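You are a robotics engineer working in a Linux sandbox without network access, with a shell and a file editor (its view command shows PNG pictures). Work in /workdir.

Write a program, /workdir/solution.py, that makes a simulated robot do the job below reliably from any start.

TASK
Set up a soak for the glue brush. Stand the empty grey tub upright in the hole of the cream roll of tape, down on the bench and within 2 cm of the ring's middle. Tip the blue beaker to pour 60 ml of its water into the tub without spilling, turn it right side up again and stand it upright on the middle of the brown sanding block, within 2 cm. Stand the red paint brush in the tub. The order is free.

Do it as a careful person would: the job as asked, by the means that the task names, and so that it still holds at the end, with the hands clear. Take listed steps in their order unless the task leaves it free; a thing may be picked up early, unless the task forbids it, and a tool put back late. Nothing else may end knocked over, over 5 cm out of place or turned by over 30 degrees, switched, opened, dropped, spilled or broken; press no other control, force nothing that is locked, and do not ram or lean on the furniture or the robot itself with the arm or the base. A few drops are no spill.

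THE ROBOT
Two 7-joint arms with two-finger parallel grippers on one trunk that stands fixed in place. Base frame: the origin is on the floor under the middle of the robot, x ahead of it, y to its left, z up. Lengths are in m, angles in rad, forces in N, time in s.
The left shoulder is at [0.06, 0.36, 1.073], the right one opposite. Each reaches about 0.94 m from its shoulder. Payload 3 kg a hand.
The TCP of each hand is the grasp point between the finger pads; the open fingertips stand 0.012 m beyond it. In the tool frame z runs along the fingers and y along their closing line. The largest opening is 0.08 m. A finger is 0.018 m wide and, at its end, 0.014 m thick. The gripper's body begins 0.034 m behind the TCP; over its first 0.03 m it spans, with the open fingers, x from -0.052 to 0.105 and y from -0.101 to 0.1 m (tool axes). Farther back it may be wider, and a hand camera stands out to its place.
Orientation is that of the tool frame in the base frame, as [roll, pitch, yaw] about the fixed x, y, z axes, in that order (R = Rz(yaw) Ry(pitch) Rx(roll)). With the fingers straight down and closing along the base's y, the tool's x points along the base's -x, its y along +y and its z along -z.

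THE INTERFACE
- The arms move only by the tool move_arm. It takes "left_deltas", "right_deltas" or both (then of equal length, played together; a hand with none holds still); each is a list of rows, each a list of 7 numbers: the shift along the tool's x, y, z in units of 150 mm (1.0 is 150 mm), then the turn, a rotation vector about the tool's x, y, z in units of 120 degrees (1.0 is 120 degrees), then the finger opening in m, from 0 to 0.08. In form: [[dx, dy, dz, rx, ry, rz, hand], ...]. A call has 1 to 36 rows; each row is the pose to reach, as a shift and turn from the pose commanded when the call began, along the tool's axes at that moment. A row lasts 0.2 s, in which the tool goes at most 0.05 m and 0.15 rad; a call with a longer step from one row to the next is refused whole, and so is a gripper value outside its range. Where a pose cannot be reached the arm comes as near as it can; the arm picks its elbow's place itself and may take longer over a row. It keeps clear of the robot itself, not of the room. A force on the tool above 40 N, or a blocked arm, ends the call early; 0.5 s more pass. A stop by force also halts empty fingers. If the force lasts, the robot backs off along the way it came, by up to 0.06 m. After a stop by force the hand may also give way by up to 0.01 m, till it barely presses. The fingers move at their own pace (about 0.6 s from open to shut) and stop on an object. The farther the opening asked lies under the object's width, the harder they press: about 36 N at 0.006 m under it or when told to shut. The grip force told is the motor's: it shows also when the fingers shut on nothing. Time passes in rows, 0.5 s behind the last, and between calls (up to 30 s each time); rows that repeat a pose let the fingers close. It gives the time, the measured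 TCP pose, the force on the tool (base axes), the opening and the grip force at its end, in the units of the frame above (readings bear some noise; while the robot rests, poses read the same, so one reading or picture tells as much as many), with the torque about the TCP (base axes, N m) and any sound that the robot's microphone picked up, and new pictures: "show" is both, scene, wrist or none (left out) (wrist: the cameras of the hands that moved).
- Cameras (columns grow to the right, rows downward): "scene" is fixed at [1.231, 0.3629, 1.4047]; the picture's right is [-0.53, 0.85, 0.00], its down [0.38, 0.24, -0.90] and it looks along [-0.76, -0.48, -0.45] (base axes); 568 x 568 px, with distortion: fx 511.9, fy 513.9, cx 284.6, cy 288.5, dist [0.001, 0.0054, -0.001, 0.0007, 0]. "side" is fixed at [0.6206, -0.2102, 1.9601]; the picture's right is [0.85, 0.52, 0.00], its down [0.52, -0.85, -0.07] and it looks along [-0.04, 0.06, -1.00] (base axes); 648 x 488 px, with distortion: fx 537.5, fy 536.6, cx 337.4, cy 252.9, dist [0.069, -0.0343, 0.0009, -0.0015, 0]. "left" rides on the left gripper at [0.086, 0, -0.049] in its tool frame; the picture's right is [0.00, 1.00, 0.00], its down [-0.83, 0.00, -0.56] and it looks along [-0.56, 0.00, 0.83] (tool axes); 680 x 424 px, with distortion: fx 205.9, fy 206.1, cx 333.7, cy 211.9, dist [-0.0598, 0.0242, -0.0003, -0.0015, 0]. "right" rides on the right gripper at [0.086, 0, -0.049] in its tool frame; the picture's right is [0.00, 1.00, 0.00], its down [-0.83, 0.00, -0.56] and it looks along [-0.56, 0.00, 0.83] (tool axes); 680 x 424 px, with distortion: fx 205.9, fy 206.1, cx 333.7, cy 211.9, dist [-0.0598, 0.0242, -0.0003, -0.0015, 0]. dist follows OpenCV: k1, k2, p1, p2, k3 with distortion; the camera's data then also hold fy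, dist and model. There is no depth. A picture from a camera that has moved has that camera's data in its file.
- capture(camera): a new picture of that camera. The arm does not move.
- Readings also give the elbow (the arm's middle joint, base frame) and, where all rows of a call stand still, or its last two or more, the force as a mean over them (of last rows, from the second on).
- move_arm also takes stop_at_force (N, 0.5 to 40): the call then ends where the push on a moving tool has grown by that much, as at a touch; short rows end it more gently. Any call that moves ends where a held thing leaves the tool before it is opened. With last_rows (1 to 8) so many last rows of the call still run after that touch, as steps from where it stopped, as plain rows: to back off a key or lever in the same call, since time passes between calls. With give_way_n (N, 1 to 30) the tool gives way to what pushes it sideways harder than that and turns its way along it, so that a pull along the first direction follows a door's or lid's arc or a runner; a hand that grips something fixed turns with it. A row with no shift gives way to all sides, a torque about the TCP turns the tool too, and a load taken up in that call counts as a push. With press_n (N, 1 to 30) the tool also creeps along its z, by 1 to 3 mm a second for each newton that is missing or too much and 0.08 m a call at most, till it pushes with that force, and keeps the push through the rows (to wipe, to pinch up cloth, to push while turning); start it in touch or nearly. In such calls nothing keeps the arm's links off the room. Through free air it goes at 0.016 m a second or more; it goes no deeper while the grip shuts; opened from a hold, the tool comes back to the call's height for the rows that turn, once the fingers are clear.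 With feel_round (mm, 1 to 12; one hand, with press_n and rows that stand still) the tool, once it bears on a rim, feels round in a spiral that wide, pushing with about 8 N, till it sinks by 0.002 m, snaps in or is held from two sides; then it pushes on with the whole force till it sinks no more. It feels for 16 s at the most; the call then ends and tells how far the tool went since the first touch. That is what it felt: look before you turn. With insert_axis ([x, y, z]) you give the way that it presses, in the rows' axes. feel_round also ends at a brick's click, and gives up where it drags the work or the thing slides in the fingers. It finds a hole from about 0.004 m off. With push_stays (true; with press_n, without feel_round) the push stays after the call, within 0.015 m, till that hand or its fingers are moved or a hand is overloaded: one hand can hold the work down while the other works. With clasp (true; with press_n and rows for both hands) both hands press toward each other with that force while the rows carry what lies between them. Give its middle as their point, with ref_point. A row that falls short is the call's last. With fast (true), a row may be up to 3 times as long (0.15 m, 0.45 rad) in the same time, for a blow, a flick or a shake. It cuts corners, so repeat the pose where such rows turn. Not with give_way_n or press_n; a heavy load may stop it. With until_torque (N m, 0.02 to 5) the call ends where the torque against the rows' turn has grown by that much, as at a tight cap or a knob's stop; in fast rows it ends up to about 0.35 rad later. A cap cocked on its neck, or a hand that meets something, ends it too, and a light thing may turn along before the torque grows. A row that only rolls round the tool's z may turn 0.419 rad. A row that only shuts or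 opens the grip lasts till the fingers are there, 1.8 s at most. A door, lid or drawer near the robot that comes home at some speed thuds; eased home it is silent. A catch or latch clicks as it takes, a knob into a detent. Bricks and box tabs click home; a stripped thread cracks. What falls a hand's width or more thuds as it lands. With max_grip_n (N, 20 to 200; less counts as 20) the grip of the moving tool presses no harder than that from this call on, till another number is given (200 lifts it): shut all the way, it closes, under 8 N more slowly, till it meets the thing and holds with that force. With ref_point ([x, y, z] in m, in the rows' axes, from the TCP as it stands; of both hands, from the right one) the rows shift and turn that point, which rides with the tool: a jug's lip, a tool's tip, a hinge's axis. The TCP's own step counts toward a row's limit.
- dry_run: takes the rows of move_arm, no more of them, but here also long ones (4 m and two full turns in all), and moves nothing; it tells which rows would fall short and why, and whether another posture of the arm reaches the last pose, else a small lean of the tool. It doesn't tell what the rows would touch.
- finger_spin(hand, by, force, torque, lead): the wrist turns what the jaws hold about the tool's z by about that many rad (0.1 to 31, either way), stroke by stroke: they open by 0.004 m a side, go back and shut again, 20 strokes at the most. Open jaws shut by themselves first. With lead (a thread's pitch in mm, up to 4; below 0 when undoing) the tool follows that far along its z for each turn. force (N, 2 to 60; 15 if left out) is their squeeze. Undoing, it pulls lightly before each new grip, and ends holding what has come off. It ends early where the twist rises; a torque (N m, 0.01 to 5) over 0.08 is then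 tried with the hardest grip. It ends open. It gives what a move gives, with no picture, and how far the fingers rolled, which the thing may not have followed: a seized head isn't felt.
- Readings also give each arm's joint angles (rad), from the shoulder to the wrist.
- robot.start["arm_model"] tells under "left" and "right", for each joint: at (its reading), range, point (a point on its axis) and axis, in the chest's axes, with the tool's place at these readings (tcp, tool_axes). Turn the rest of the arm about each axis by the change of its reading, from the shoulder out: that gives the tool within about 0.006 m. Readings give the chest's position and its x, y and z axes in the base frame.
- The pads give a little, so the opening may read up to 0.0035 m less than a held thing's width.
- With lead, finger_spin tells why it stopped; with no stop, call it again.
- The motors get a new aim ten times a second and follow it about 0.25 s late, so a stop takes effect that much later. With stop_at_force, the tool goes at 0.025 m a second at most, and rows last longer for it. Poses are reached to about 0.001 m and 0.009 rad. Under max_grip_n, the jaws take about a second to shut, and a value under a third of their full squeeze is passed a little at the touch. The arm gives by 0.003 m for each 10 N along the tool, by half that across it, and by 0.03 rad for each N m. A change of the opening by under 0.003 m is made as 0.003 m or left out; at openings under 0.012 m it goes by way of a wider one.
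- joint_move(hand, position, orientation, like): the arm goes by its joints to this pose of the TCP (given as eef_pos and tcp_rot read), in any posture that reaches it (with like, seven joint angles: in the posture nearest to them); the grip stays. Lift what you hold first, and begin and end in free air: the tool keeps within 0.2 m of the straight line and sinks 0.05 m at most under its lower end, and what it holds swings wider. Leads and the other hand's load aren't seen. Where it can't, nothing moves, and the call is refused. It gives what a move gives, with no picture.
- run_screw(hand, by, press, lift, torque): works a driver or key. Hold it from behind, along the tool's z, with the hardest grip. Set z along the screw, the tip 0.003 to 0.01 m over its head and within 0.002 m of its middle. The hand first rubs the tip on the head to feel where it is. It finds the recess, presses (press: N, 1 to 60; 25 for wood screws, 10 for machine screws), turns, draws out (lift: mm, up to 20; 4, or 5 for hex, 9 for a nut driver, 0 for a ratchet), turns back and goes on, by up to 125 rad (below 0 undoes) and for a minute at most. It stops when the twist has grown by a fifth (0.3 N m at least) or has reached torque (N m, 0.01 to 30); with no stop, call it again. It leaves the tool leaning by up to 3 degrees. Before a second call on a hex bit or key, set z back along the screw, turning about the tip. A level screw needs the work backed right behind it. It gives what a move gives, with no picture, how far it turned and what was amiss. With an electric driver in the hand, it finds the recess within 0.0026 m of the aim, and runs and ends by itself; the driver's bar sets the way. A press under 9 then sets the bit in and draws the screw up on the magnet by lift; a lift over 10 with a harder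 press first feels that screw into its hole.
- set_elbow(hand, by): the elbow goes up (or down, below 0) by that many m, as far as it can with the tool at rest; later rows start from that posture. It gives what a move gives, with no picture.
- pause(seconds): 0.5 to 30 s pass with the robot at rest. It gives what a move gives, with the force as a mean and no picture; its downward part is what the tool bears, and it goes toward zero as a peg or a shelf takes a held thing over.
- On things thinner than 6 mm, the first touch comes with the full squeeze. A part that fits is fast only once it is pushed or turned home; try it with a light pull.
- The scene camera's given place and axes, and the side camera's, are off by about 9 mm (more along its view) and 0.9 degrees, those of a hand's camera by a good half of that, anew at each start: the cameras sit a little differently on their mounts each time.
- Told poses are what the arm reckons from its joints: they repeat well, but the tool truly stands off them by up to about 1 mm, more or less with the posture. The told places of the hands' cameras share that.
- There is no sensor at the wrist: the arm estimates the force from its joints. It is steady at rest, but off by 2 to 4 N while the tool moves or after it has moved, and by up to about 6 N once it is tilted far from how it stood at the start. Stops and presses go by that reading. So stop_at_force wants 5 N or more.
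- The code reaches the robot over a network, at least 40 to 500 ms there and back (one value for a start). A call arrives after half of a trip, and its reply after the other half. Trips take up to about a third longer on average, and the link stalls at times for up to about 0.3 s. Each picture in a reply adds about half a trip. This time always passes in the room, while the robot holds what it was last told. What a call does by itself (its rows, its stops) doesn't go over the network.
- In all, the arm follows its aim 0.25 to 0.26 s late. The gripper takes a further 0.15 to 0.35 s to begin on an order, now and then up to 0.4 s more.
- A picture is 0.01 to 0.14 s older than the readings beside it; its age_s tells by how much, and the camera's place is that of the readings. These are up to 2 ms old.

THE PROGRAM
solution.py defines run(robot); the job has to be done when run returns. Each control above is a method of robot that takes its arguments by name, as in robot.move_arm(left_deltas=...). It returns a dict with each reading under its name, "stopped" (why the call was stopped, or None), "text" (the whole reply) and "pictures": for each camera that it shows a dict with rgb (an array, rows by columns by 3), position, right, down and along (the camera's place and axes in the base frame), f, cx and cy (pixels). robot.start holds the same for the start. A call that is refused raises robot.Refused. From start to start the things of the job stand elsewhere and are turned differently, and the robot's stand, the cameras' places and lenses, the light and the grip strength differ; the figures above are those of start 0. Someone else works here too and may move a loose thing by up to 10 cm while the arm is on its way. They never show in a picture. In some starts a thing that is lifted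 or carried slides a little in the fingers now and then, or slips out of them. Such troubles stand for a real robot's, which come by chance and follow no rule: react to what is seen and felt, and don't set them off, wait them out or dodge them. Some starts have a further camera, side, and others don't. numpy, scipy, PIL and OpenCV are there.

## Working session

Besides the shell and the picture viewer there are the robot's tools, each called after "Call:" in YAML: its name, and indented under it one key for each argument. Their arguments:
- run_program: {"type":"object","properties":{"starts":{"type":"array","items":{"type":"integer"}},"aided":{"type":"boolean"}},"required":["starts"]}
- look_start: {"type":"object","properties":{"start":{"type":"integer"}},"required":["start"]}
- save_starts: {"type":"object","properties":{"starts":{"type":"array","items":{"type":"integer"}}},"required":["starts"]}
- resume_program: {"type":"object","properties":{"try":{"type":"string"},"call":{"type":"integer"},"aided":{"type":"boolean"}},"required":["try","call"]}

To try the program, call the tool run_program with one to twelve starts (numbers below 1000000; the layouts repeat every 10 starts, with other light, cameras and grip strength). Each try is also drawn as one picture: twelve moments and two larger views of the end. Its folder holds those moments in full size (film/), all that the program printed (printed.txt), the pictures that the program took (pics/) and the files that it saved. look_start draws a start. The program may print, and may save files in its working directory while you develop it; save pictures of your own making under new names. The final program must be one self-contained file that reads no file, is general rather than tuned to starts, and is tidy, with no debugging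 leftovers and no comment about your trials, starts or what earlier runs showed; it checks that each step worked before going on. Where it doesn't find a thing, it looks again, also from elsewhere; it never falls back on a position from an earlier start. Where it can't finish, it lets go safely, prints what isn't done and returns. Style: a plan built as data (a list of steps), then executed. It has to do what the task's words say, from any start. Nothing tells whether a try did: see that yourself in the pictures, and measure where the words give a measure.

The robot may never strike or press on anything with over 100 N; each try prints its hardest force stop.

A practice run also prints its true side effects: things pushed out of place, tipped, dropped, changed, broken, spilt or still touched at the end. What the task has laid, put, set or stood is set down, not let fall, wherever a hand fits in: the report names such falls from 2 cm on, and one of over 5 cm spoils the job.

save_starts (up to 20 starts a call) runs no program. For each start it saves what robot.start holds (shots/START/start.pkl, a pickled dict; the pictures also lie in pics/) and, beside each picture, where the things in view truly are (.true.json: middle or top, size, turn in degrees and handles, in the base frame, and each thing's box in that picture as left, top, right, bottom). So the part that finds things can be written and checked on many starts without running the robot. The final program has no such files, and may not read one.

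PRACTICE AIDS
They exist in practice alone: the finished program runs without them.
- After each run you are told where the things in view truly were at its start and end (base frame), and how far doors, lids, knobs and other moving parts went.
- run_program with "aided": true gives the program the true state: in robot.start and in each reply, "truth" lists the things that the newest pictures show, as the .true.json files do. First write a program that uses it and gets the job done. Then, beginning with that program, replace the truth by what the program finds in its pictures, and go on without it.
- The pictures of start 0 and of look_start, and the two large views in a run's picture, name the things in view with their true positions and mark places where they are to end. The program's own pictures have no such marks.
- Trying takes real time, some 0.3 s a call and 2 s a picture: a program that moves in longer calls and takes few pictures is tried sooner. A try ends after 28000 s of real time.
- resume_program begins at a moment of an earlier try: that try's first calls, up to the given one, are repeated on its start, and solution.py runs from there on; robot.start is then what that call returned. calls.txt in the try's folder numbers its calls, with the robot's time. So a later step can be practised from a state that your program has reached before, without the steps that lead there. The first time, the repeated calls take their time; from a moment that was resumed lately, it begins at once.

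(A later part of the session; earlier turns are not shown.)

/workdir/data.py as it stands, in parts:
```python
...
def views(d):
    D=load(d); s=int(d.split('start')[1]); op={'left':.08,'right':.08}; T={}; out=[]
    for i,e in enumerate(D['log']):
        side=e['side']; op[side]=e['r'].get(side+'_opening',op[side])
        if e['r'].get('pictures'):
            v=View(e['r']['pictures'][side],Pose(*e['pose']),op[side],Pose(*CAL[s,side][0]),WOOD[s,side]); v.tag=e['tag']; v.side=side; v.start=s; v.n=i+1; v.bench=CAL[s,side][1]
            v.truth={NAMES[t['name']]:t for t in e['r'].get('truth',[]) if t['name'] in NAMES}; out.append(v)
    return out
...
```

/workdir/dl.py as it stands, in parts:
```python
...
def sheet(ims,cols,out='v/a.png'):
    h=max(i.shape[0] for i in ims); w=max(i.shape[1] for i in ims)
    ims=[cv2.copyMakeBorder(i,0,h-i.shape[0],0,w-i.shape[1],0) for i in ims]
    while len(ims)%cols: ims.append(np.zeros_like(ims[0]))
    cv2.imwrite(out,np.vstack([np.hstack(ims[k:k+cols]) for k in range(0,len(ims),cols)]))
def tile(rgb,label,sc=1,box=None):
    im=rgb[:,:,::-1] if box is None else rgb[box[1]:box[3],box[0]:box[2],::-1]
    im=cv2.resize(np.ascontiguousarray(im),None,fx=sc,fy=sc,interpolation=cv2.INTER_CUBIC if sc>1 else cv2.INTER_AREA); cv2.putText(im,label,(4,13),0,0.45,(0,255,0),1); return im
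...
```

```bash
cd /workdir && cat src/c_routes.py src/dev.py src/devrun.py e5.py
```

```text
# ---------------------------------------------------------------- routes

TUB_GRIP_DEPTH, BEAKER_GRIP_DEPTH, BRUSH_GRIP_AT = 0.019, 0.015, 0.140
BRUSH_SLANT = rad(16)
TRAVEL_HEIGHT = 0.22


def between(a, b, count):
    """Evenly spread poses after a, up to b."""
    return [a.toward(b, k / count) for k in range(1, count + 1)]


def swivel(pose, pivot, target, angle, count):
    """Poses that carry `pivot` to `target` while they turn by `angle` about the vertical."""
    spins = [(k / count, turn(UP * angle * k / count)) for k in range(1, count + 1)]
    return [Pose(pivot + share * (target - pivot) + spin @ (pose.p - pivot), spin @ pose.R)
            for share, spin in spins]


def tub_grip(foot, heading, lean):
    return Pose(foot + UP * (TUB_H - TUB_GRIP_DEPTH + 0.012 * np.sin(abs(lean))), tool_axes(heading, lean))


def tub_routes(arm, tub, ring):
    """Ways to take the tub from above and to carry it into the ring."""
    routes = []
    for offset, lean in product(rad(np.arange(0, 360, 20)), rad([0, 12, 24])):
        heading = arm.outward((tub + ring) / 2) + offset
        grip = tub_grip(tub, heading, lean)
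        seat = grip.shifted(ring - tub)
        poses = [grip.shifted(UP * 0.14), grip.shifted(UP * 0.05), grip, grip.shifted(UP * 0.04),
                 seat.shifted(UP * 0.04), seat, seat.shifted(UP * 0.08)]
        routes.append(Route((heading, lean), poses, 1.5 * lean + 0.15 * np.cos(offset)))
    return routes


def beaker_grip(foot, heading, lean):
    return Pose(foot + UP * (BEAKER_H - BEAKER_GRIP_DEPTH) - 0.005 * level(heading), tool_axes(heading, lean))


def beside(grip):
    """Where the open hand waits before it slides round the beaker."""
    return grip.shifted(0.03 * UP - 0.025 * grip.R[:, 2])


def beaker_routes(arm, beaker):
    """Ways to take the beaker from its side, with the camera looking down into it."""
    inward = -np.sign(arm.shoulder[1])
    routes = []
    for offset, lean in product(rad(np.arange(30, 125, 10)), rad([60, 50])):
        heading = arm.outward(beaker) + inward * offset
        grip = beaker_grip(beaker, heading, lean)
        poses = [beside(grip).shifted(UP * 0.11), beside(grip), grip, grip.shifted(UP * 0.10)]
        routes.append(Route((heading, lean), poses, 3 * (rad(60) - lean)))
    return routes


def tipped_beaker(tub, heading, tilt):
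    """The beaker, its x toward the lip, tipped over the tub's middle and just clear of its rim."""
    wall = tilt + np.arctan2(BEAKER_R - BEAKER_FOOT_R, BEAKER_H)
    rise = 0.013 + min(BEAKER_H * np.cos(wall), (TUB_R - 0.002) / np.tan(wall))
    axes = turn(UP * heading) @ turn([0, tilt, 0])
    lip = tub + UP * (TUB_H + rise) - 0.002 * level(heading)
    return Pose(lip - axes @ [BEAKER_R, 0, BEAKER_H], axes)


def with_lip(held, skew):
    """The beaker's pose in the hand with its x turned `skew` away from the fingers' direction."""
    axis = held.R[:, 2]
    x = turn(axis * skew) @ unit(np.cross(axis, [0, 1, 0]))
    return Pose(held.p, np.column_stack([x, np.cross(axis, x), axis]))


def wrapped(angle):
    return (angle + np.pi) % (2 * np.pi) - np.pi


def carry(tool, held, goal, count=6):
    """Tool poses that take a held thing, upright as it is, to the pose `goal`."""
    now = tool @ held
    angle = wrapped(bearing(goal.R[:, 0]) - bearing(now.R[:, 0]))
    return swivel(tool, now.p, goal.p, angle, count)[:-1] + [goal @ held.inverse()]


def pour_routes(tool, held, tub, last_tilt):
    """Ways to bring the held beaker over the tub and to tip it."""
    routes = []
    for spin, skew in product(rad(np.arange(-70, 71, 10)), rad([-40, -20, 0, 20, 40])):
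        lipped = with_lip(held, skew)
        heading = bearing((tool @ lipped).R[:, 0]) + spin
        poses = carry(tool, lipped, tipped_beaker(tub, heading, 0))
        poses += [tipped_beaker(tub, heading, t) @ lipped.inverse() for t in np.linspace(0, last_tilt, 9)[1:]]
        routes.append(Route((heading, skew), poses, 0.6 * skew ** 2))
    return routes


def set_down_routes(tool, held, spot):
    """Ways to stand the held beaker on a spot and to draw the hand away."""
    routes, lipped = [], with_lip(held, 0)
    now = tool @ lipped
    for spin in rad(np.arange(-90, 91, 10)):
        axes = turn(UP * (bearing(now.R[:, 0]) + spin))
        down = Pose(spot, axes) @ lipped.inverse()
        poses = carry(tool, lipped, Pose(at_height(spot, now.p[2]), axes))
        routes.append(Route(spin, poses + [down, beside(down), beside(down).shifted(UP * 0.1)]))
    return routes


def brush_grip(brush, flip, lean):
    """The tool round the handle; the brush's frame has x from the bristle tips to the handle, z up."""
    heading = bearing(brush.R[:, 0]) + flip
    tips = 0.012 * np.cos(lean) + 0.009 * abs(np.sin(lean))
    spot = brush.place([BRUSH_GRIP_AT - 0.006 * np.sin(lean) * np.cos(flip), 0, 0])
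    return Pose(spot + UP * (tips + 0.0015 - BRUSH_HALF_THICK), tool_axes(heading, lean))


def standing_brush(tub, heading, slant):
    """The brush on the tub's floor, its handle slanting toward `heading`."""
    axes = turn(UP * heading) @ turn([0, slant - np.pi / 2, 0])
    return Pose(tub + UP * (TUB_FLOOR + 0.002), axes)


def dip_poses(tub, heading, held):
    """Tool poses over the tub, on its floor and against its rim."""
    steep = standing_brush(tub, heading, BRUSH_SLANT / 2)
    brush = [steep.shifted(UP * (TUB_H + 0.015)), steep, standing_brush(tub, heading, BRUSH_SLANT)]
    return [pose @ held.inverse() for pose in brush]


def dip_routes(tool, held, tub):
    """Ways to turn the held brush bristles down and to stand it in the tub."""
    routes, now = [], tool @ held
    facing = bearing(np.cross(now.R[:, 1], UP))
    for spin in rad(np.arange(-200, 201, 20)):
        over, floor, rim = dip_poses(tub, facing + spin, held)
        start = Pose(tool.p, turn(-UP * spin) @ over.R)
        poses = [Pose(tool.p + (over.p - tool.p) * k / 10,
                      turn(UP * spin * k / 10) @ tool.toward(start, k / 10).R) for k in range(1, 11)]
        routes.append(Route(facing + spin, poses + [floor, rim, rim.shifted(-0.05 * rim.R[:, 2])]))
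    return routes


def brush_routes(brush):
    """Ways to pinch the handle, with the camera at either end of the brush."""
    routes = []
    for flip, lean in [(0, 0), (0, rad(-8)), (0, rad(8)), (np.pi, rad(30)), (np.pi, rad(24))]:
        grip = brush_grip(brush, flip, lean)
        routes.append(Route((flip, lean), [grip.shifted(UP * 0.2), grip.shifted(UP * 0.06), grip]))
    return routes


import pickle
LOG = []; TAG = ['']
def TRACE(arm, r):
    if r is arm.robot.start: return
    LOG.append(dict(side=arm.side, tag=TAG[0], r={k: v for k, v in r.items() if k != 'text'}, pose=tuple(arm.pose), aim=tuple(arm.aim)))
    h = arm.side
    extra = [l for l in r['text'].split('\n') if not l.startswith(('left', 'right', 'chest', 't:'))]
    DBG.append(f"{len(LOG)} {TAG[0]} {h[0]} t={r['t']} {np.round(arm.pose.p, 4)} off={np.round((arm.pose.p-arm.aim.p)*1000,1)} o={r[h+'_opening']} g={r[h+'_gripper_force']} F={r[h+'_ft_force']} q={np.round(arm.posture,2)} {extra}")
DBG = []
def SAVE(robot):
    for e in LOG:
        for p in e['r'].get('pictures', {}).values():
            if isinstance(p['rgb'], np.ndarray): p['rgb'] = cv2.imencode('.png', p['rgb'])[1].tobytes()
    pickle.dump(dict(start=robot.start, log=LOG), open('log.pkl', 'wb'))
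    open('dbg.txt', 'w').write('\n'.join(DBG) + '\n')
def run(robot):
    try: job(robot)
    except Setback as e: print('SETBACK',TAG[0],e)
    finally: SAVE(robot)
def run(robot):
    try: job(robot)
    except Setback as e: print('SETBACK',TAG[0],e)
    finally: SAVE(robot)

def job(robot):
    L,R=Arm(robot,'left'),Arm(robot,'right'); Z=0.85; T={}
    NAMES={'glue tub':'tub','masking tape':'ring','water beaker':'beaker','sanding block':'block','paint brush':'brush'}
    def absorb(r):
        for t in r['truth']:
            n=NAMES.get(t['name'])
            if n:
                if n in T and n!=HELD[0] and np.linalg.norm(np.subtract(T[n]['centre'],t['centre']))>0.006: print('MOVED',n,T[n]['centre'],t['centre'],t['tilt'],'at',TAG[0],len(LOG))
                T[n]=t
    HELD=[None]
    def look(A,tag):
        TAG[0]=tag; r=robot.capture(camera=A.side); absorb(r)
        LOG.append(dict(side=A.side,tag=tag,r=r,pose=tuple(A.pose),aim=tuple(A.aim)))
        if HELD[0]:
            t=T[HELD[0]]; DBG.append(f"{len(LOG)}   look {tag} in hand {np.round(A.pose.inverse().place(t['centre'])*1000,1)} tilt {t['tilt']}")
    foot=lambda n:at_height(T[n]['centre'],Z)
    def posts(*names):
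        S=dict(tub=(TUB_R,TUB_H),ring=(RING_R,RING_H),beaker=(BEAKER_R,BEAKER_H),block=(0.06,0.03))
        return [(*T[n]['centre'][:2],S[n][0],T[n]['foot_top_z'][1]) for n in names]
    def park(A):
        s=np.sign(A.shoulder[1]); p=Pose(np.array([0.5,0.45*s,1.15]),tool_axes(np.pi))
        A.swing(p,A.chain.solve(A.chain.home[None],p.p[None],p.R[None],20)[0][0])
    absorb(robot.start)
    for A,y in((L,0.24),(R,-0.3)):
        A.move(Pose(np.array([0.62,y,1.13]),tool_axes(np.pi))); look(A,'survey')
    park(L)
    R.move(Pose(foot('ring')+UP*0.17,tool_axes(np.pi))) if apart(foot('ring'),R.shoulder)<0.77 else None
    look(R,'ring')
    c=rate_routes(R.chain,tub_routes(R,foot('tub'),foot('ring')),posts('beaker','block'),Z)[0]
    R.swing(c.poses[0],c.posture); look(R,'tub_high')
    R.move(tub_grip(foot('tub'),*c.tag).shifted(UP*0.065)); look(R,'tub_mid')
    R.move(tub_grip(foot('tub'),*c.tag).shifted(UP*0.042)); look(R,'tub_low')
    g=tub_grip(foot('tub'),*c.tag); R.move(g,stop_at_force=8); R.grip(0.0); HELD[0]='tub'; look(R,'tub_held')
    off=R.pose.p-foot('tub')
    R.move(g.shifted(UP*0.036)); look(R,'tub_lift')
    R.move(Pose(foot('ring')+off+UP*0.036,g.R)); look(R,'tub_over')
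    R.move(Pose(foot('ring')+off+UP*0.028,g.R)); look(R,'tub_near')
    ok=R.glide(Pose(foot('ring')+off-UP*0.001,g.R),speed=0.02,stop_at_force=22); look(R,'tub_in'); print('seat',ok,R.pose.p[2]-Z-off[2])
    R.grip(OPEN); HELD[0]=None
    R.move(R.aim.shifted(UP*0.07),speed=0.08); look(R,'tub_done')
    R.move(R.aim.shifted(UP*0.07)); park(R)
    c=rate_routes(L.chain,beaker_routes(L,foot('beaker')),posts('tub','ring','block'),Z)[0]
    L.swing(c.poses[0],c.posture); look(L,'beaker_high')
    g=beaker_grip(foot('beaker'),*c.tag); L.move(beside(g).shifted(UP*0.03)); look(L,'beaker_mid')
    g=beaker_grip(foot('beaker'),*c.tag); L.move(beside(g)); look(L,'beaker_low')
    g=beaker_grip(foot('beaker'),*c.tag); L.move(g,stop_at_force=8); look(L,'beaker_open'); L.grip(0.0); HELD[0]='beaker'; look(L,'beaker_held')
    held=L.pose.inverse()@Pose(foot('beaker'),np.eye(3))
    L.move(g.shifted(UP*0.10),speed=0.08); look(L,'beaker_lift')
    c=rate_routes(L.chain,pour_routes(L.aim,held,foot('tub'),rad(76)),posts('tub','ring','block'),Z,L.posture)[0]
    hd,skew=c.tag; held=with_lip(held,skew); print('pour',np.degrees(c.tag).round(),c.cost)
    tip=lambda a,b:[tipped_beaker(foot('tub'),hd,t)@held.inverse() for t in np.linspace(rad(a),rad(b),2+abs(a-b)//5)]
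    L.move(*c.poses[:6],speed=0.08,spin=0.35); look(L,'up0')
    L.move(*tip(0,20),spin=0.3,speed=0.08,hold=1); look(L,'t20')
    L.move(*tip(20,35),spin=0.2,speed=0.08,hold=1); look(L,'t35')
    L.move(*tip(35,58),spin=0.1,hold=3); look(L,'t58')
    L.move(*tip(58,0),spin=0.3,speed=0.08,hold=1); look(L,'up1')
    L.move(*tip(0,50),spin=0.3,speed=0.08); L.move(*tip(50,66),spin=0.1,hold=3); look(L,'t66')
    L.move(*tip(66,35),spin=0.3,speed=0.08,hold=1); look(L,'t35b')
    L.move(*tip(35,0),spin=0.3,speed=0.08,hold=1); look(L,'up2')
    spot=foot('block')+UP*0.03
    c=rate_routes(L.chain,set_down_routes(L.aim,held,spot),posts('tub','ring','block'),Z,L.posture)[0]
    h=c.poses[5].R[:,2]; h=unit(h*[1,1,0])
    L.move(*c.poses[:5],c.poses[5].shifted(-0.07*h),speed=0.08,spin=0.35); look(L,'block_view')
    sh=foot('block')+UP*0.03-spot
    L.move(c.poses[5].shifted(sh),c.poses[6].shifted(sh+UP*0.008),speed=0.08); look(L,'block_near')
    L.glide(c.poses[6].shifted(sh-UP*0.002),speed=0.01,stop_at_force=6); L.grip(OPEN); HELD[0]=None
    L.move(beside(L.aim),speed=0.05); L.move(L.aim.shifted(UP*0.1)); look(L,'beaker_done'); park(L)
    def brush():
        ax=turn(UP*rad(T['brush']['yaw']+180)); return Pose(foot('brush')+UP*0.006-ax[:,0]*0.088,ax)
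    best=None
    for c in rate_routes(R.chain,brush_routes(brush()),posts('tub','ring'),Z,fingers=False)[:12]:
        d=rate_routes(R.chain,dip_routes(c.poses[0],c.poses[2].inverse()@brush(),foot('tub')),posts('tub','ring','beaker'),Z,c.posture)
        if d and (best is None or c.cost+d[0].cost<best[0]): best=(c.cost+d[0].cost,c)
    c=best[1]; print('brush',np.degrees(c.tag),best[0])
    R.swing(c.poses[0],c.posture); look(R,'brush_high')
    R.jaws=0.045
    R.move(brush_grip(brush(),*c.tag).shifted(UP*0.06)); look(R,'brush_low')
    g=brush_grip(brush(),*c.tag); R.move(g.shifted(UP*0.012)); R.glide(g,stop_at_force=8); R.grip(0.0); HELD[0]='brush'; look(R,'brush_held')
    held=R.pose.inverse()@brush()
    R.move(g.shifted(UP*0.2)); look(R,'brush_lift')
    c=rate_routes(R.chain,dip_routes(R.aim,held,foot('tub')),posts('tub','ring','beaker'),Z,R.posture)[0]
    R.move(*c.poses[:10]); look(R,'brush_over')
    P=dip_poses(foot('tub'),c.tag,held)
    R.move(P[1].shifted(UP*0.02),speed=0.06); look(R,'brush_mid'); R.glide(P[1],P[2],speed=0.02,stop_at_force=6); look(R,'brush_in')
    R.grip(0.045); HELD[0]=None; look(R,'brush_free')
    R.move(R.aim.shifted(-0.05*R.aim.R[:,2]),speed=0.05); look(R,'brush_back'); R.move(R.aim.shifted(UP*0.1)); look(R,'brush_done'); park(R); look(R,'end')
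    print({n:(t['centre'],t['tilt']) for n,t in T.items()})
```

```bash
cd /workdir && cat src/d_camera.py src/e_find.py
```

```text
# ---------------------------------------------------------------- the hand cameras

FINGER_PARTS = [box_points([-0.01, 0.01], [-0.001, 0.016], [0.0115, -0.008]),
                np.vstack([box_points([-0.01, 0.01], [0.003, 0.016], [-0.006]),
                           box_points([-0.011, 0.011], [0.014, 0.029], [-0.022, -0.04])])]
PALM = box_points([-0.02, 0.019], [-0.105, 0.105], [-0.0335, -0.04])
PAD_CORNER = np.array([0.009, 0.0093, 0.0093])


class View:
    """One picture of a hand camera, with the camera's corrected pose.

    `clear` marks what the hand does not cover; in the twin view `in_hand` the fingers count as background.
    """

    def __init__(self, picture, tool, opening, mount, wood):
        self.rgb, self.tool, self.opening = picture["rgb"], tool, opening
        self.focal = np.array([picture["f"], picture.get("fy", picture["f"])])
        self.centre = np.array([picture["cx"], picture["cy"]])
        self.dist = np.array(picture.get("dist", np.zeros(5)), float)
        axes = np.column_stack([picture["right"], picture["down"], picture["along"]])
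        self.told = Pose(np.array(picture["position"], float), Rotation.from_matrix(axes).as_matrix())
        self.pose = self.told @ mount
        self.smooth = blur(self.rgb.astype(np.float32), 0.6)
        r, g, b = cv2.split(np.log(self.smooth + 6))
        self.tones = cv2.merge([(r + g + b) / 3, r - b, g - (r + b) / 2]) - np.float32(wood)
        self.clear = np.pad(np.ones(np.subtract(self.rgb.shape[:2], 4), np.float32), 2)
        self.hide(tool.place(PALM))
        self.in_hand = copy(self)
        self.in_hand.clear = self.clear.copy()
        for part, side in product(FINGER_PARTS, (-1, 1)):
            self.hide(tool.place((part + [0, opening / 2, 0]) * [1, side, 1]))

    def distort(self, xy):
        k1, k2, p1, p2, k3 = self.dist
        x, y = xy[..., 0], xy[..., 1]
        r2 = x * x + y * y
        gain = 1 + r2 * (k1 + r2 * (k2 + r2 * k3))
        return np.stack([x * gain + 2 * p1 * x * y + p2 * (r2 + 2 * x * x),
                         y * gain + p1 * (r2 + 2 * y * y) + 2 * p2 * x * y], -1)

    def project(self, points):
        local = (points - self.pose.p) @ self.pose.R
        xy = np.clip(local[..., :2] / np.maximum(local[..., 2:], 1e-4), -3, 3)
        return self.distort(xy) * self.focal + self.centre

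    def rays(self, pixels):
        """Directions of pixels in the camera's own axes."""
        goal = (pixels - self.centre) / self.focal
        xy = goal
        for _ in range(20):
            xy = xy + 0.8 * (goal - self.distort(xy))
        return np.concatenate([xy, np.ones_like(xy[..., :1])], -1)

    def hide(self, corners):
        """Leave out what lies behind a convex body."""
        pairs = np.array(list(combinations(corners, 2)))
        share = np.linspace(0, 1, 5)[:, None, None]
        pixels = self.project(share * pairs[:, 0] + (1 - share) * pairs[:, 1]).reshape(-1, 2)
        cv2.fillConvexPoly(self.clear, cv2.convexHull(np.round(pixels).astype(np.int32)), 0)

    def from_above(self, xs, ys, z):
        """The pixel of each point of a level grid; xs run down the rows, ys along the columns."""
        grid = np.stack(np.broadcast_arrays(xs[:, None], ys, z), -1)
        return self.project(grid).astype(np.float32)


def sample(image, pixels):
    """Interpolate an image at an array of pixels; it is zero outside."""
    grid = pixels.astype(np.float32).reshape(len(pixels), -1, 2)
    return cv2.remap(image, grid, None, cv2.INTER_LINEAR).reshape(pixels.shape[:-1] + image.shape[2:])


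def grey_of(rgb):
    return cv2.cvtColor(rgb, cv2.COLOR_RGB2GRAY).astype(np.float32)


def blur(image, sigma):
    return cv2.GaussianBlur(image, (0, 0), sigma)


def soften(misses, scale):
    """Residuals whose squares level off beyond `scale`, so that outliers count for little."""
    return np.sign(misses) * scale * np.sqrt(np.log1p((misses / scale) ** 2))


def landmarks(view):
    """Features of the bench as seen from above: their rays, descriptors and rough places."""
    xs, ys = np.arange(0.45, 1.0, 0.001), view.tool.p[1] + np.arange(-0.35, 0.35, 0.001)
    pixels = view.from_above(xs, ys, BENCH_GUESS)
    top = cv2.remap(np.log(grey_of(view.rgb) + 8), pixels, None, cv2.INTER_CUBIC)
    grain = blur(top, 0.8) - blur(top, 10)
    grain = np.clip(128 + 50 * grain / (np.sqrt(blur(grain ** 2, 12)) + 0.01), 0, 255).astype(np.uint8)
    clear = (sample(view.clear, pixels) > 0.99).astype(np.uint8)
    keys, descriptors = cv2.SIFT_create(2500, contrastThreshold=0.02).detectAndCompute(
        grain, cv2.erode(clear, np.ones((15, 15))))
    if len(keys) < 20:
        raise Setback("the picture shows too little of the bench")
    cells = np.array([key.pt for key in keys])
    return unit(view.rays(sample(pixels, cells).astype(float))), descriptors, cells * 0.001 + [ys[0], xs[0]]


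def shared_landmarks(views):
    """For each feature seen twice: the numbers of the two views and the two rays."""
    marks, pairs = [landmarks(view) for view in views], []
    for i, j in combinations(range(len(views)), 2):
        (rays_i, looks_i, places_i), (rays_j, looks_j, places_j) = marks[i], marks[j]
        for best, second in cv2.BFMatcher().knnMatch(looks_i, looks_j, k=2):
            a, b = best.queryIdx, best.trainIdx
            if best.distance < 0.8 * second.distance and apart(places_i[a], places_j[b]) < 0.035:
                pairs.append((i, j, rays_i[a], rays_j[b]))
    if len(pairs) < 60:
        raise Setback("the pictures have too little in common")
    return map(np.array, zip(*pairs))


def pad_corners(view, grey):
    """Where the dark pads meet the light fingers at their tips: tool points and their pixels."""
    points, pixels = [], []
    for side in (-1, 1):
        corner = PAD_CORNER * [1, side, 1] + [0, side * view.opening / 2, 0]
        ys, zs = side * np.arange(-60, 61) * 1e-4, np.arange(-130, 71) * 1e-4
        grid = view.project(view.tool.place(corner + np.stack(np.broadcast_arrays(0, ys, zs[:, None]), -1)))
        patch = blur(sample(grey, grid), 3)
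        column = np.argmax(np.gradient(patch[:90].mean(0)))
        row = np.argmax(np.gradient(patch[:, max(0, column - 55):max(1, column - 10)].mean(1)))
        points.append(corner)
        pixels.append(grid[row, column])
    return np.array(points), np.array(pixels)


def calibrate(views):
    """Find how the camera really sits on the hand, and the height of the bench."""
    first, second, rays_a, rays_b = shared_landmarks(views)
    focal, spread = views[0].focal[0], np.array([0.005, 0.005, 0.012, 0.008, 0.008, 0.008])

    def cross_rays(x):
        """By how many pixels the rays miss each other, their height there, and pixels per m of height."""
        for view in views:
            view.pose = view.told @ Pose(x[:3], turn(x[3:6]))
        origins, axes = np.array([v.pose.p for v in views]), np.array([v.pose.R for v in views])
        a, b = (axes[first] @ rays_a[..., None])[..., 0], (axes[second] @ rays_b[..., None])[..., 0]
        normal, base = np.cross(a, b), origins[second] - origins[first]
        sine = np.linalg.norm(normal, axis=1) + 1e-6
        far_a, far_b = ((np.cross(base, ray) * normal).sum(1) / sine ** 2 for ray in (b, a))
        scale = focal / np.hypot(far_a, far_b)
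        return (base * normal).sum(1) / sine * scale, origins[first, 2] + far_a * a[:, 2], sine * scale

    def misses(x, tolerance):
        return np.r_[soften(cross_rays(x)[0], tolerance), 0.3 * x[:6] / spread]

    x = np.zeros(6)
    for tolerance in (3, 0.5):
        x = least_squares(misses, x, args=[tolerance], x_scale=0.01).x
    miss, heights, _ = cross_rays(x)
    if np.sum(np.abs(miss) < 0.8) < 50:
        raise Setback("the pictures do not agree with each other")
    levels = BENCH_GUESS + np.arange(-0.02, 0.02, 0.0005)
    bench = levels[np.exp(-((heights - levels[:, None]) / 0.002) ** 2).sum(1).argmax()]
    on_bench = (np.abs(heights - bench) < 0.005) & (np.abs(miss) < 0.8)
    corners, seen = pad_corners(views[0], np.median([grey_of(view.rgb) for view in views], axis=0))

    def all_misses(x):
        _, heights, weights = cross_rays(x)
        pads = views[0].project(views[0].tool.place(corners)) - seen
        return np.r_[misses(x, 0.4), soften((heights - x[6]) * weights, 0.4)[on_bench],
                     3 * soften(pads.ravel(), 3)]

    x = least_squares(all_misses, np.r_[x, bench], x_scale=0.01).x
    return Pose(x[:3], turn(x[3:6])), x[6]


# ---------------------------------------------------------------- finding things

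# Ranges of brightness, red over blue and green over both, as logarithms relative to the bench's wood.
COLOURS = {
    "grey": [(-1.8, 0.8), (-0.60, -0.20), (-0.08, 0.02)],
    "teal": [(-1.5, 0.3), (-1.30, -0.42), (-0.06, 0.10)],
    "cream": [(0.05, 0.8), (-0.24, -0.10), (-0.01, 0.07)],
    "cork": [(-0.9, 0.3), (0.28, 0.70), (0.01, 0.12)],
    "red": [(-1.3, 0.2), (0.45, 1.40), (-0.70, -0.28)],
    "black": [(-3.0, -1.0), (-0.50, 0.40), (-0.20, 0.05)],
}
COLOUR_SLACK = np.array([0.25, 0.09, 0.04], np.float32)
EDGE_WEIGHTS = np.array([1.0, 2.0, 2.0], np.float32)

Part = namedtuple("Part", "colour points")
Shape = namedtuple("Shape", "parts headings")
Fit = namedtuple("Fit", "x support seen")


def hoops(*sections, count=48):
    """Points on level circles, each given as (height, radius)."""
    round_ = np.array([level(a) for a in np.linspace(0, 2 * np.pi, count, endpoint=False)])
    return np.vstack([round_ * radius + UP * z for z, radius in sections])


def ribs(*sections):
    """Points on ellipses across the x axis, each given as (x, half width, half thickness)."""
    return np.vstack([np.roll(hoops((x, 1), count=12) * [width, thick, 1], 1, axis=1)
                      for x, width, thick in sections])


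SHAPES = {
    "tub": Shape([Part("grey", hoops((0, TUB_R - 0.002), (0.003, TUB_R), (TUB_H, TUB_R)))], [0]),
    "ring": Shape([Part("cream", hoops((0, RING_R), (RING_H, RING_R))),
                   Part(None, hoops((RING_H, RING_CORE_R)))], [0]),
    "beaker": Shape([Part("teal", hoops((0, BEAKER_FOOT_R), (BEAKER_H, BEAKER_R)))], [0]),
    "block": Shape([Part("cork", box_points([-0.5, 0.5], [-0.5, 0.5], [0, 1]) * BLOCK_SIZE)],
                   rad(np.arange(0, 180, 6))),
    "brush": Shape([Part(colour, ribs(*sections) + UP * BRUSH_HALF_THICK) for colour, sections in [
        ("black", [(0.001, 0.021, 0.005), (0.044, 0.021, 0.007)]),
        ("grey", [(0.044, 0.0205, 0.007), (0.0755, 0.0205, 0.007)]),
        ("red", [(0.0755, 0.0195, 0.006), (0.088, 0.017, 0.006), (0.110, 0.008, 0.005)]),
        ("red", [(0.110, 0.008, 0.005), (0.150, 0.0122, 0.006), (0.166, 0.0112, 0.006),
                 (0.175, 0.0075, 0.005), (0.1795, 0.001, 0.001)])]], rad(np.arange(0, 360, 6))),
}


def wood_tone(views, bench):
    """The usual tone of the bench's front strip, by which all colours are judged."""
    tones = []
    for view in views:
        pixels = view.from_above(np.arange(0.62, 0.78, 0.004), view.tool.p[1] + np.arange(-0.2, 0.2, 0.004), bench)
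        tones.append(sample(view.tones, pixels)[sample(view.clear, pixels) > 0.99])
    return np.median(np.vstack(tones), axis=0)


def likeness(tones, colour):
    low, high = np.array(COLOURS[colour], np.float32).T
    return np.exp(-(((tones - np.clip(tones, low, high)) / COLOUR_SLACK) ** 2).sum(-1))


def plan_view(views, xs, ys, z, colours):
    """Maps of a level plane, merged over the views: two of the edges' direction, then one per colour."""
    total, weights = 0, 1e-3
    for view in views:
        pixels = view.from_above(xs, ys, z)
        tones = sample(view.tones, pixels)
        along_x, along_y = np.gradient(blur(tones * EDGE_WEIGHTS, 0.8), axis=(0, 1))
        xx, yy, xy = (along_x ** 2).sum(2), (along_y ** 2).sum(2), (along_x * along_y).sum(2)
        maps = [(xx - yy) / (xx + yy + 0.002), 2 * xy / (xx + yy + 0.002)] + [likeness(tones, c) for c in colours]
        aside = np.hypot(xs[:, None] - view.pose.p[0], ys - view.pose.p[1]) / (view.pose.p[2] - z)
        weight = cv2.erode(sample(view.clear, pixels), np.ones((5, 5))) / (1 + aside ** 2) ** 2
        total, weights = total + weight * np.array(maps), weights + weight
    unseen = np.array([0, 0] + [0.3] * len(colours))[:, None, None]
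    return ((total + 1e-3 * unseen) / weights).astype(np.float32)


def stencils(shape, heading, cell, colours):
    """What plan_view would show of the shape; its origin lies in the middle."""
    half = int(max(np.abs(part.points[:, :2]).max() for part in shape.parts) * 1.2 / cell) + 3
    owner = np.zeros((2 * half + 1,) * 2, np.uint8)
    for part in shape.parts:
        cells = (part.points @ turn(UP * heading).T)[:, 1::-1] / cell + half
        number = colours.index(part.colour) + 1 if part.colour else 0
        cv2.fillConvexPoly(owner, cv2.convexHull(np.round(cells * 16).astype(np.int32)), number, shift=4)
    areas = [(owner == k + 1).astype(np.float32) for k in range(len(colours))]
    along_x, along_y = np.gradient(blur(np.sum(areas, axis=0), 0.8))
    edges = np.array([along_x ** 2 - along_y ** 2, 2 * along_x * along_y]) / (along_x ** 2 + along_y ** 2).sum()
    return [*edges] + [area / area.sum() for area in areas]


def search(views, shape, floor, low, high, count=3):
    """The likeliest poses of a shape that stands on `floor`, between two corners of the bench."""
    cell, colours = 0.002, list(dict.fromkeys(part.colour for part in shape.parts if part.colour))
    xs, ys = np.arange(low[0], high[0], cell), np.arange(low[1], high[1], cell)
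    maps = plan_view(views, xs, ys, floor + shape.parts[0].points[:, 2].max(), colours)
    best, headings = np.zeros(maps.shape[1:]), np.zeros(maps.shape[1:])
    for heading in shape.headings:
        match = [cv2.filter2D(layer, -1, stencil, borderType=cv2.BORDER_CONSTANT)
                 for layer, stencil in zip(maps, stencils(shape, heading, cell, colours))]
        score = (0.1 + match[0] + match[1]) * np.mean(match[2:], axis=0) * np.min(match[2:], axis=0).clip(0) ** 0.3
        headings[score > best], best = heading, np.maximum(best, score)
    rows, columns = np.nonzero(best == ndimage.maximum_filter(best, 15))
    order = np.argsort(-best[rows, columns])[:count]
    return [(best[i, j], Pose(np.array([xs[i], ys[j], floor]), turn(UP * headings[i, j])))
            for i, j in zip(rows[order], columns[order])]


def outline(view, points):
    """Spots along the outline of a convex body: two corner numbers and the share of the second."""
    local = (points - view.pose.p) @ view.pose.R
    flat = np.clip(local[:, :2] / np.maximum(local[:, 2:], 1e-3), -3, 3) * view.focal
    hull = cv2.convexHull(flat.astype(np.float32), returnPoints=False)[:, 0]
    lengths = np.r_[0, np.cumsum(np.linalg.norm(flat[np.roll(hull, -1)] - flat[hull], axis=1))]
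    marks = np.interp(np.arange(1, lengths[-1], 2.5), lengths, np.arange(len(lengths)))
    index = marks.astype(int)
    return hull[index], np.roll(hull, -1)[index], (marks - index)[:, None]


def steps_across(view, pixels, normals, reach, colour):
    """Offsets along the normals to the nearest good edge, and how clear it is (0 to 1).

    Far searches go by where the colour ends, near ones by any change in the picture.
    """
    offsets = np.arange(-reach - 1.5, reach + 1.6, 0.5)
    line = pixels[:, None] + normals[:, None] * offsets[:, None]
    tones = sample(view.tones, line)
    slope = np.linalg.norm(np.gradient(tones * EDGE_WEIGHTS, 0.5, axis=1), axis=2)
    if reach < 3:
        signal = np.linalg.norm(np.gradient(sample(view.smooth, line), axis=1), axis=2)
    elif colour:
        inside = likeness(tones, colour)
        signal = np.sqrt(slope) * (0.02 - ndimage.gaussian_filter1d(inside, 3, axis=1, order=1)).clip(0)
    else:
        signal = slope
    peaks = (signal[:, 1:-1] >= signal[:, :-2]) & (signal[:, 1:-1] > signal[:, 2:])
    best = 1 + np.argmax(peaks * signal[:, 1:-1] * np.exp(-(offsets[1:-1] / reach) ** 2 / 2), axis=1)
    rows = np.arange(len(line))
    before, top, after = signal[rows, best - 1], signal[rows, best], signal[rows, best + 1]
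    fraction = np.clip(0.25 * (after - before) / (2 * top - before - after + 1e-9), -0.25, 0.25)
    return offsets[best] + fraction, peaks[rows, best - 1] * np.clip(slope[rows, best] / 0.05 - 0.3, 0, 1)


def fit(view, model, spread, reaches, x=None):
    """Fit the outlines of `model(x)`, a list of convex parts, to the picture's edges.

    `spread` tells how far each number of x is expected to lie from zero.
    """
    x = np.zeros(len(spread)) if x is None else x
    for reach in reaches:
        parts = model(x)
        spots = [outline(view, part.points) for part in parts]

        def trace(x, ahead=0.0):
            return view.project(np.vstack([part.points[a] + (share + ahead) * (part.points[b] - part.points[a])
                                           for part, (a, b, share) in zip(model(x), spots)]))

        pixels = trace(x)
        normals = unit((trace(x, 0.01) - pixels)[:, ::-1] * [1, -1] + 1e-12)
        borders = np.cumsum([len(a) for a, _, _ in spots])[:-1]
        offsets, weights = np.hstack([
            steps_across(view, p, n, reach, part.colour)
            for part, p, n in zip(parts, np.split(pixels, borders), np.split(normals, borders))])
        seen = sample(view.clear, pixels) > 0.99
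        weights *= seen * (sample(view.clear, pixels + normals * offsets[:, None]) > 0.99)

        def misses(x):
            gaps = ((trace(x) - pixels) * normals).sum(1) - offsets
            return np.r_[weights * soften(gaps, 0.25 * reach), 0.5 * reach * x / spread]

        x = least_squares(misses, x, x_scale=spread, max_nfev=12, xtol=1e-4).x
    close = np.abs(((trace(x) - pixels) * normals).sum(1) - offsets) < 1.0
    return Fit(x, (weights * close).sum() / max(1, seen.sum()), seen.mean())


def moved(pose, x):
    """The pose shifted by x[:3] and turned about its origin by the rotation vector x[3:6]."""
    return Pose(pose.p + x[:3], turn(x[3:6]) @ pose.R)


def placed(shape, pose):
    return [Part(part.colour, pose.place(part.points)) for part in shape.parts]


def settle(view, shape, pose):
    """Refine the pose of a thing that stands on a level top; gives the pose and the fit."""
    spread = np.array([0.01, 0.01, 0.0004, 1e-5, 1e-5, 0.1 if len(shape.headings) > 1 else 1e-5])
    reach = max(3.0, 0.004 * view.focal[0] / np.linalg.norm(pose.p - view.pose.p))
    result = fit(view, lambda x: placed(shape, moved(pose, x)), spread, [reach, 3, 2, 1.5])
    return moved(pose, result.x), result
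```

```bash
cd /workdir && cat data.py dl.py w2.py f4.py; ls runs; cat shots/0/*.true.json | head -100
```

```text
import sys,time,os
for f in os.environ.get('SRC','a_head d_camera e_find').split(): exec(open(f'src/{f}.py').read())
from dl import *
np.set_printoptions(suppress=True,precision=2,linewidth=200)
CAL=pickle.load(open('cal.pkl','rb'))
WOOD=pickle.load(open('wood.pkl','rb'))
NAMES={'glue tub':'tub','masking tape':'ring','water beaker':'beaker','sanding block':'block','paint brush':'brush'}
def views(d):
    D=load(d); s=int(d.split('start')[1]); op={'left':.08,'right':.08}; T={}; out=[]
    for i,e in enumerate(D['log']):
        side=e['side']; op[side]=e['r'].get(side+'_opening',op[side])
        if e['r'].get('pictures'):
            v=View(e['r']['pictures'][side],Pose(*e['pose']),op[side],Pose(*CAL[s,side][0]),WOOD[s,side]); v.tag=e['tag']; v.side=side; v.start=s; v.n=i+1; v.bench=CAL[s,side][1]
            v.truth={NAMES[t['name']]:t for t in e['r'].get('truth',[]) if t['name'] in NAMES}; out.append(v)
    return out
def tpose(v,n):
    t=v.truth[n]; R=turn(UP*rad(t['yaw']+(180 if n=='brush' else 0)))
    if n=='brush': return Pose(at_height(t['centre'],0.85)-R[:,0]*0.088,R)
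    return Pose(np.array(t['centre'])-UP*dict(tub=.0425,ring=.0125,beaker=.04,block=.015)[n],R)

def draw(v,parts,box=None,sc=2,label='',pad=25):
    px=np.vstack([v.project(p.points) for p in parts])
    if box is None:
        c=(px.min(0)+px.max(0))/2; h=max(np.ptp(px,axis=0).max()/2+pad,30); sc=150/h; o=c-h
    M=np.array([[sc,0,-o[0]*sc],[0,sc,-o[1]*sc]]); im=cv2.warpAffine((v.rgb*(0.6+0.4*v.clear[...,None])).astype(np.uint8),M,(300,300),flags=cv2.INTER_CUBIC)
    for p in parts:
        a,b,s=outline(v,p.points)
        for q in v.project(p.points[a]+s*(p.points[b]-p.points[a]))[::2]: cv2.circle(im,tuple(np.round((q-o)*sc*8).astype(int).tolist()),4,(0,255,0),-1,cv2.LINE_AA,3)
    return tile(im,label)
import pickle,cv2,numpy as np,sys,glob
def load(d):
    D=pickle.load(open(d+'/log.pkl','rb'))
    for e in D['log']:
        for p in e['r'].get('pictures',{}).values():
            if isinstance(p['rgb'],bytes): p['rgb']=cv2.imdecode(np.frombuffer(p['rgb'],np.uint8),1)
    return D
def shots(D): return [(i+1,e) for i,e in enumerate(D['log']) if e['r'].get('pictures')]
def sheet(ims,cols,out='v/a.png'):
    h=max(i.shape[0] for i in ims); w=max(i.shape[1] for i in ims)
    ims=[cv2.copyMakeBorder(i,0,h-i.shape[0],0,w-i.shape[1],0) for i in ims]
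    while len(ims)%cols: ims.append(np.zeros_like(ims[0]))
    cv2.imwrite(out,np.vstack([np.hstack(ims[k:k+cols]) for k in range(0,len(ims),cols)]))
def tile(rgb,label,sc=1,box=None):
    im=rgb[:,:,::-1] if box is None else rgb[box[1]:box[3],box[0]:box[2],::-1]
    im=cv2.resize(np.ascontiguousarray(im),None,fx=sc,fy=sc,interpolation=cv2.INTER_CUBIC if sc>1 else cv2.INTER_AREA); cv2.putText(im,label,(4,13),0,0.45,(0,255,0),1); return im
if __name__=='__main__':
    # dl.py dirs(comma) cols scale x0,y0,x1,y1 tags...
    ims=[]
    for d in sys.argv[1].split(','):
      for dd in sorted(glob.glob('runs/'+d)):
        D=load(dd)
        for i,e in shots(D):
            if e['tag'] in sys.argv[5:] or str(i) in sys.argv[5:]:
                ims.append(tile(list(e['r']['pictures'].values())[0]['rgb'],f"{dd.split('start')[1]} {i} {e['tag']}",float(sys.argv[3]),list(map(int,sys.argv[4].split(',')))))
    sheet(ims,int(sys.argv[2]))
from data import *
# polar view of the held, upright beaker about its true axis
ims=[]
for d in ('runs/007_start1','runs/008_start4','runs/008_start7','runs/008_start8','runs/008_start12'):
    for v in views(d):
        if v.tag in('beaker_lift','up1','up2'):
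            T=Pose(np.array(v.truth['beaker']['centre'])-UP*0.04,np.eye(3)); w=v.in_hand
            r=fit(w,lambda x:placed(SHAPES['beaker'],T.shifted(x)),np.full(3,.01),[6,2.9,2,1.5]); T=T.shifted(r.x)
            zs=np.arange(0.08,-0.01,-0.0004); ph=np.linspace(-np.pi,np.pi,260)+bearing(v.tool.R[:,2])
            G=np.stack(np.broadcast_arrays((0.0248+0.084*zs[:,None])*np.cos(ph),(0.0248+0.084*zs[:,None])*np.sin(ph),zs[:,None]),-1)
            px=v.project(T.place(G)); a=np.clip(sample(v.rgb,px)*1.8,0,255).astype(np.uint8); c=sample(v.tones,px)[...,1]
            b=cv2.applyColorMap(np.clip((-c-0.1)/0.9*255,0,255).astype(np.uint8),cv2.COLORMAP_TURBO)[...,::-1]
            im=np.ascontiguousarray(np.hstack([a,b])); im[::25,::10]=255
            ims.append(tile(im,f'{v.start} {v.tag}'))
sheet(ims,3)
from data import *
ims=[]; R=[]
for d in sorted(glob.glob('runs/00[78]_start*')):
    for v in views(d):
        if v.tag in('tub_held','tub_over','tub_near'):
            T=tpose(v,'tub'); w=v.in_hand
            def mod(x):
                P=T.shifted(x[:3]); return [Part('grey',P.place(hoops((0,TUB_R-0.002+x[3]),(0.003,TUB_R+x[4]),(TUB_H,TUB_R+x[4])))),Part(None,P.place(hoops((TUB_H+x[6],TUB_R-0.002+x[5]))))]
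            r=fit(w,mod,np.array([.0002,.003,.0002,.01,.01,.01,.01]),[2.9,2,1.5,1.5]); R.append(np.r_[r.x*1000,r.support])
            if v.start in(0,3,5,12) and v.tag!='tub_over':
                im=np.ascontiguousarray((v.rgb*(0.6+0.4*v.clear[...,None])).astype(np.uint8)[130:424,190:490]); im=cv2.resize(im,None,fx=1.33,fy=1.33,interpolation=cv2.INTER_CUBIC)
                for p in mod(r.x):
                    a,b,s=outline(v,p.points)
                    for q in v.project(p.points[a]+s*(p.points[b]-p.points[a]))[::3]: cv2.circle(im,tuple(np.round(((q+.5-[190,130])*1.33-.5)*8).astype(int).tolist()),3,(0,255,0),-1,cv2.LINE_AA,3)
                ims.append(tile(im,v.tag))
print(np.median(R,0),np.std(R,0)); sheet(ims,4)
002_start0
003_start2
004_start2
005_start2
006_start2
007_start1
007_start3
008_start0
008_start12
008_start4
008_start5
008_start6
008_start7
008_start8
008_start9
010_start0
010_start1
010_start12
010_start3
010_start4
010_start5
010_start6
010_start7
010_start8
010_start9cat: 'shots/0/*.true.json': No such file or directory
```

```bash
cd /workdir && find shots/0 -type f | head -20; cat shots/0/pics/*scene*.true.json | python3 -m json.tool | tr -d ' \n' | sed 's/},{/},\n{/g'; echo; python3 dl.py '008_start4,008_start0' 4 0.75 100,0,580,424 beaker_open beaker_held beaker_lift up0 t20 t35 t58 up1
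```

```text
shots/0/start.pkl
shots/0/pics/000_scene.png
shots/0/pics/000_left.json
shots/0/pics/000_left.png
shots/0/pics/000_side.true.json
shots/0/pics/000_scene.json
shots/0/pics/000_scene.true.json
shots/0/pics/000_right.true.json
shots/0/pics/000_right.png
shots/0/pics/000_left.true.json
shots/0/pics/000_side.json
shots/0/pics/000_right.json
shots/0/pics/000_side.png
{"time_s":0.0,"things":[{"name":"gluetub","centre":[0.594,-0.304,0.893],"size":[0.076,0.075,0.085],"yaw":177.0,"tilt":0,"foot_top_z":[0.85,0.935],"box":[144,292,187,347]},
{"name":"workbenchtop","top":[0.952,-0.05,0.85],"size":[0.77,1.77],"yaw":-180.0},
{"name":"waterbeaker","centre":[0.763,0.109,0.89],"size":[0.068,0.066,0.08],"yaw":-119.0,"tilt":0,"foot_top_z":[0.85,0.93],"box":[278,412,328,488]},
{"name":"sandingblock","centre":[0.619,0.197,0.865],"size":[0.11,0.062,0.03],"yaw":156.0,"tilt":0,"foot_top_z":[0.85,0.88],"box":[358,399,438,462]},
{"name":"paintbrush","centre":[0.732,-0.461,0.857],"size":[0.176,0.041,0.013],"yaw":-128.0,"tilt":0,"foot_top_z":[0.85,0.863],"handles":[[0.764,-0.421,0.856]],"box":[49,318,72,369]}]}
```

View /workdir/v/a.png

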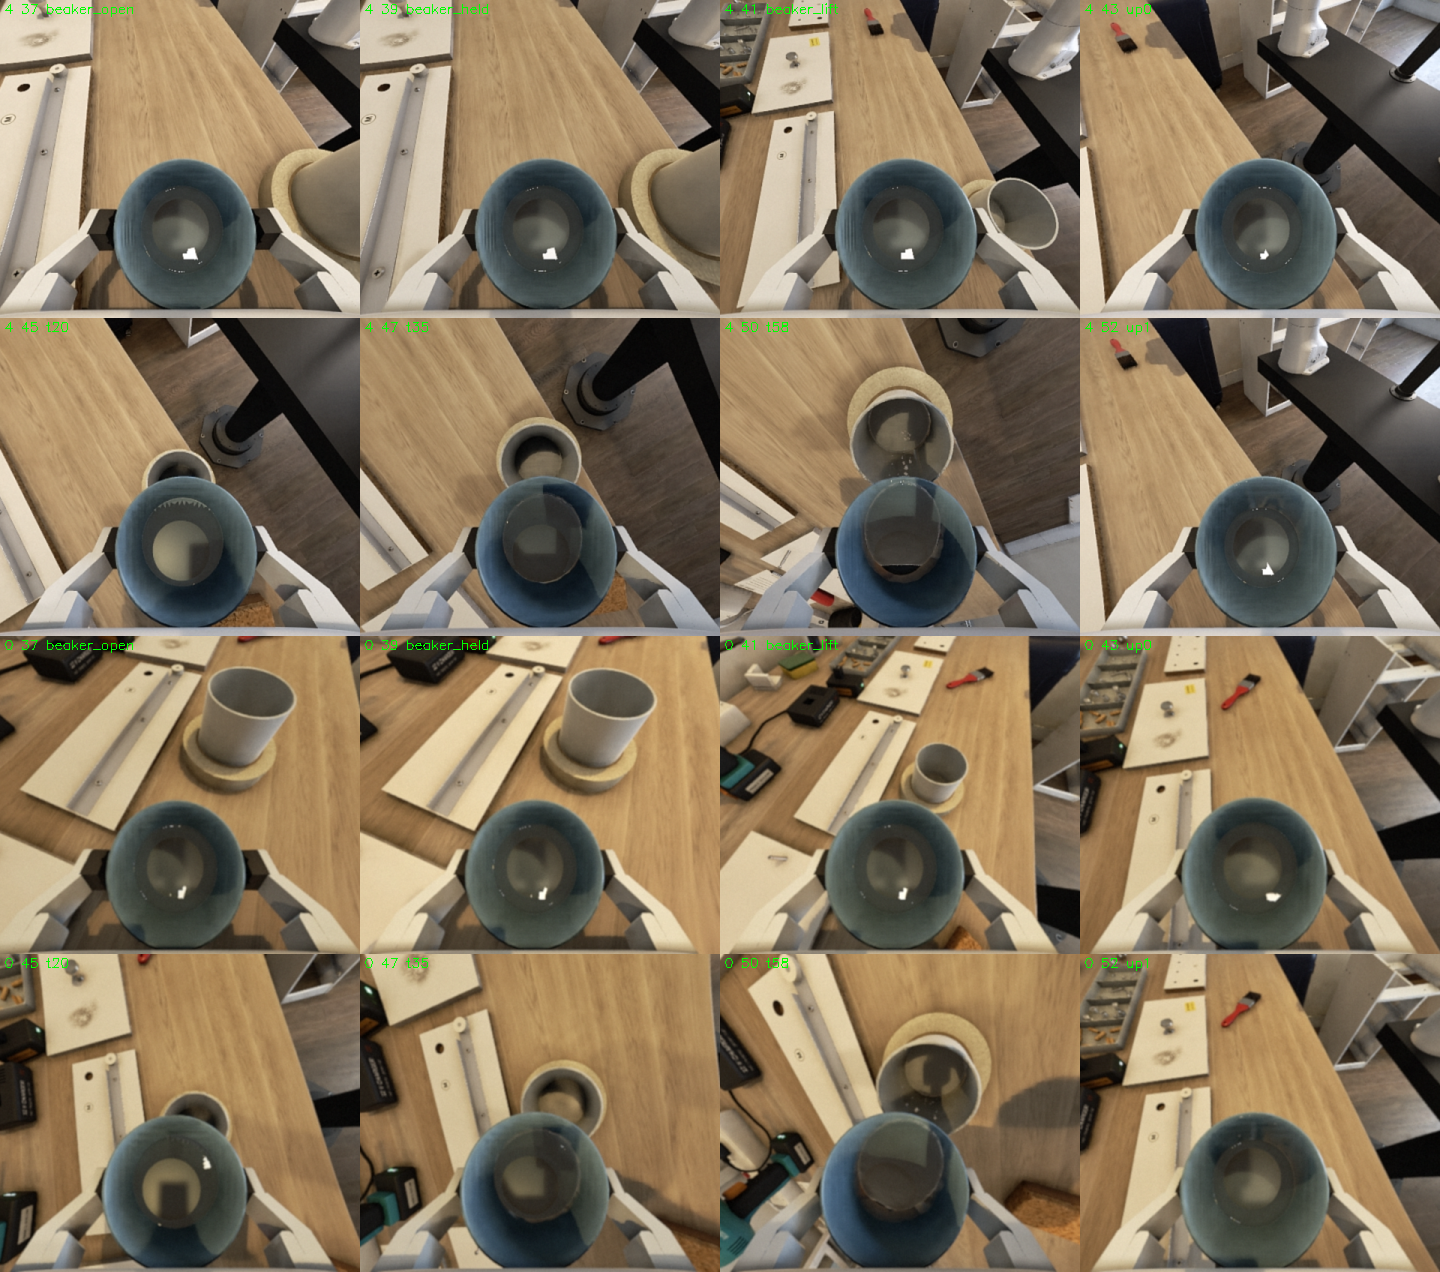

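```bash
cd /workdir && cat > w3.py <<'E'
from data import *
ims=[]
for d in sys.argv[1].split(','):
    vs=[v for v in views('runs/'+d) if v.tag in sys.argv[2].split(',')]
    for ch in (0,1):
      for v in vs:
        box=(slice(205,415),slice(240,450))
        if ch==0: im=np.clip(v.rgb[box]*1.7,0,255).astype(np.uint8)
        else: im=cv2.applyColorMap(np.clip((-v.tones[box][...,1]-0.0)/1.2*255,0,255).astype(np.uint8),cv2.COLORMAP_TURBO)[...,::-1]
        ims.append(tile(np.ascontiguousarray(im),f'{v.start} {v.tag}',1.35))
sheet(ims,len(sys.argv[2].split(',')))
E
python3 w3.py 008_start4,008_start9,007_start3 up0,t35,t58,up1,up2
```

```text
(no output)
```

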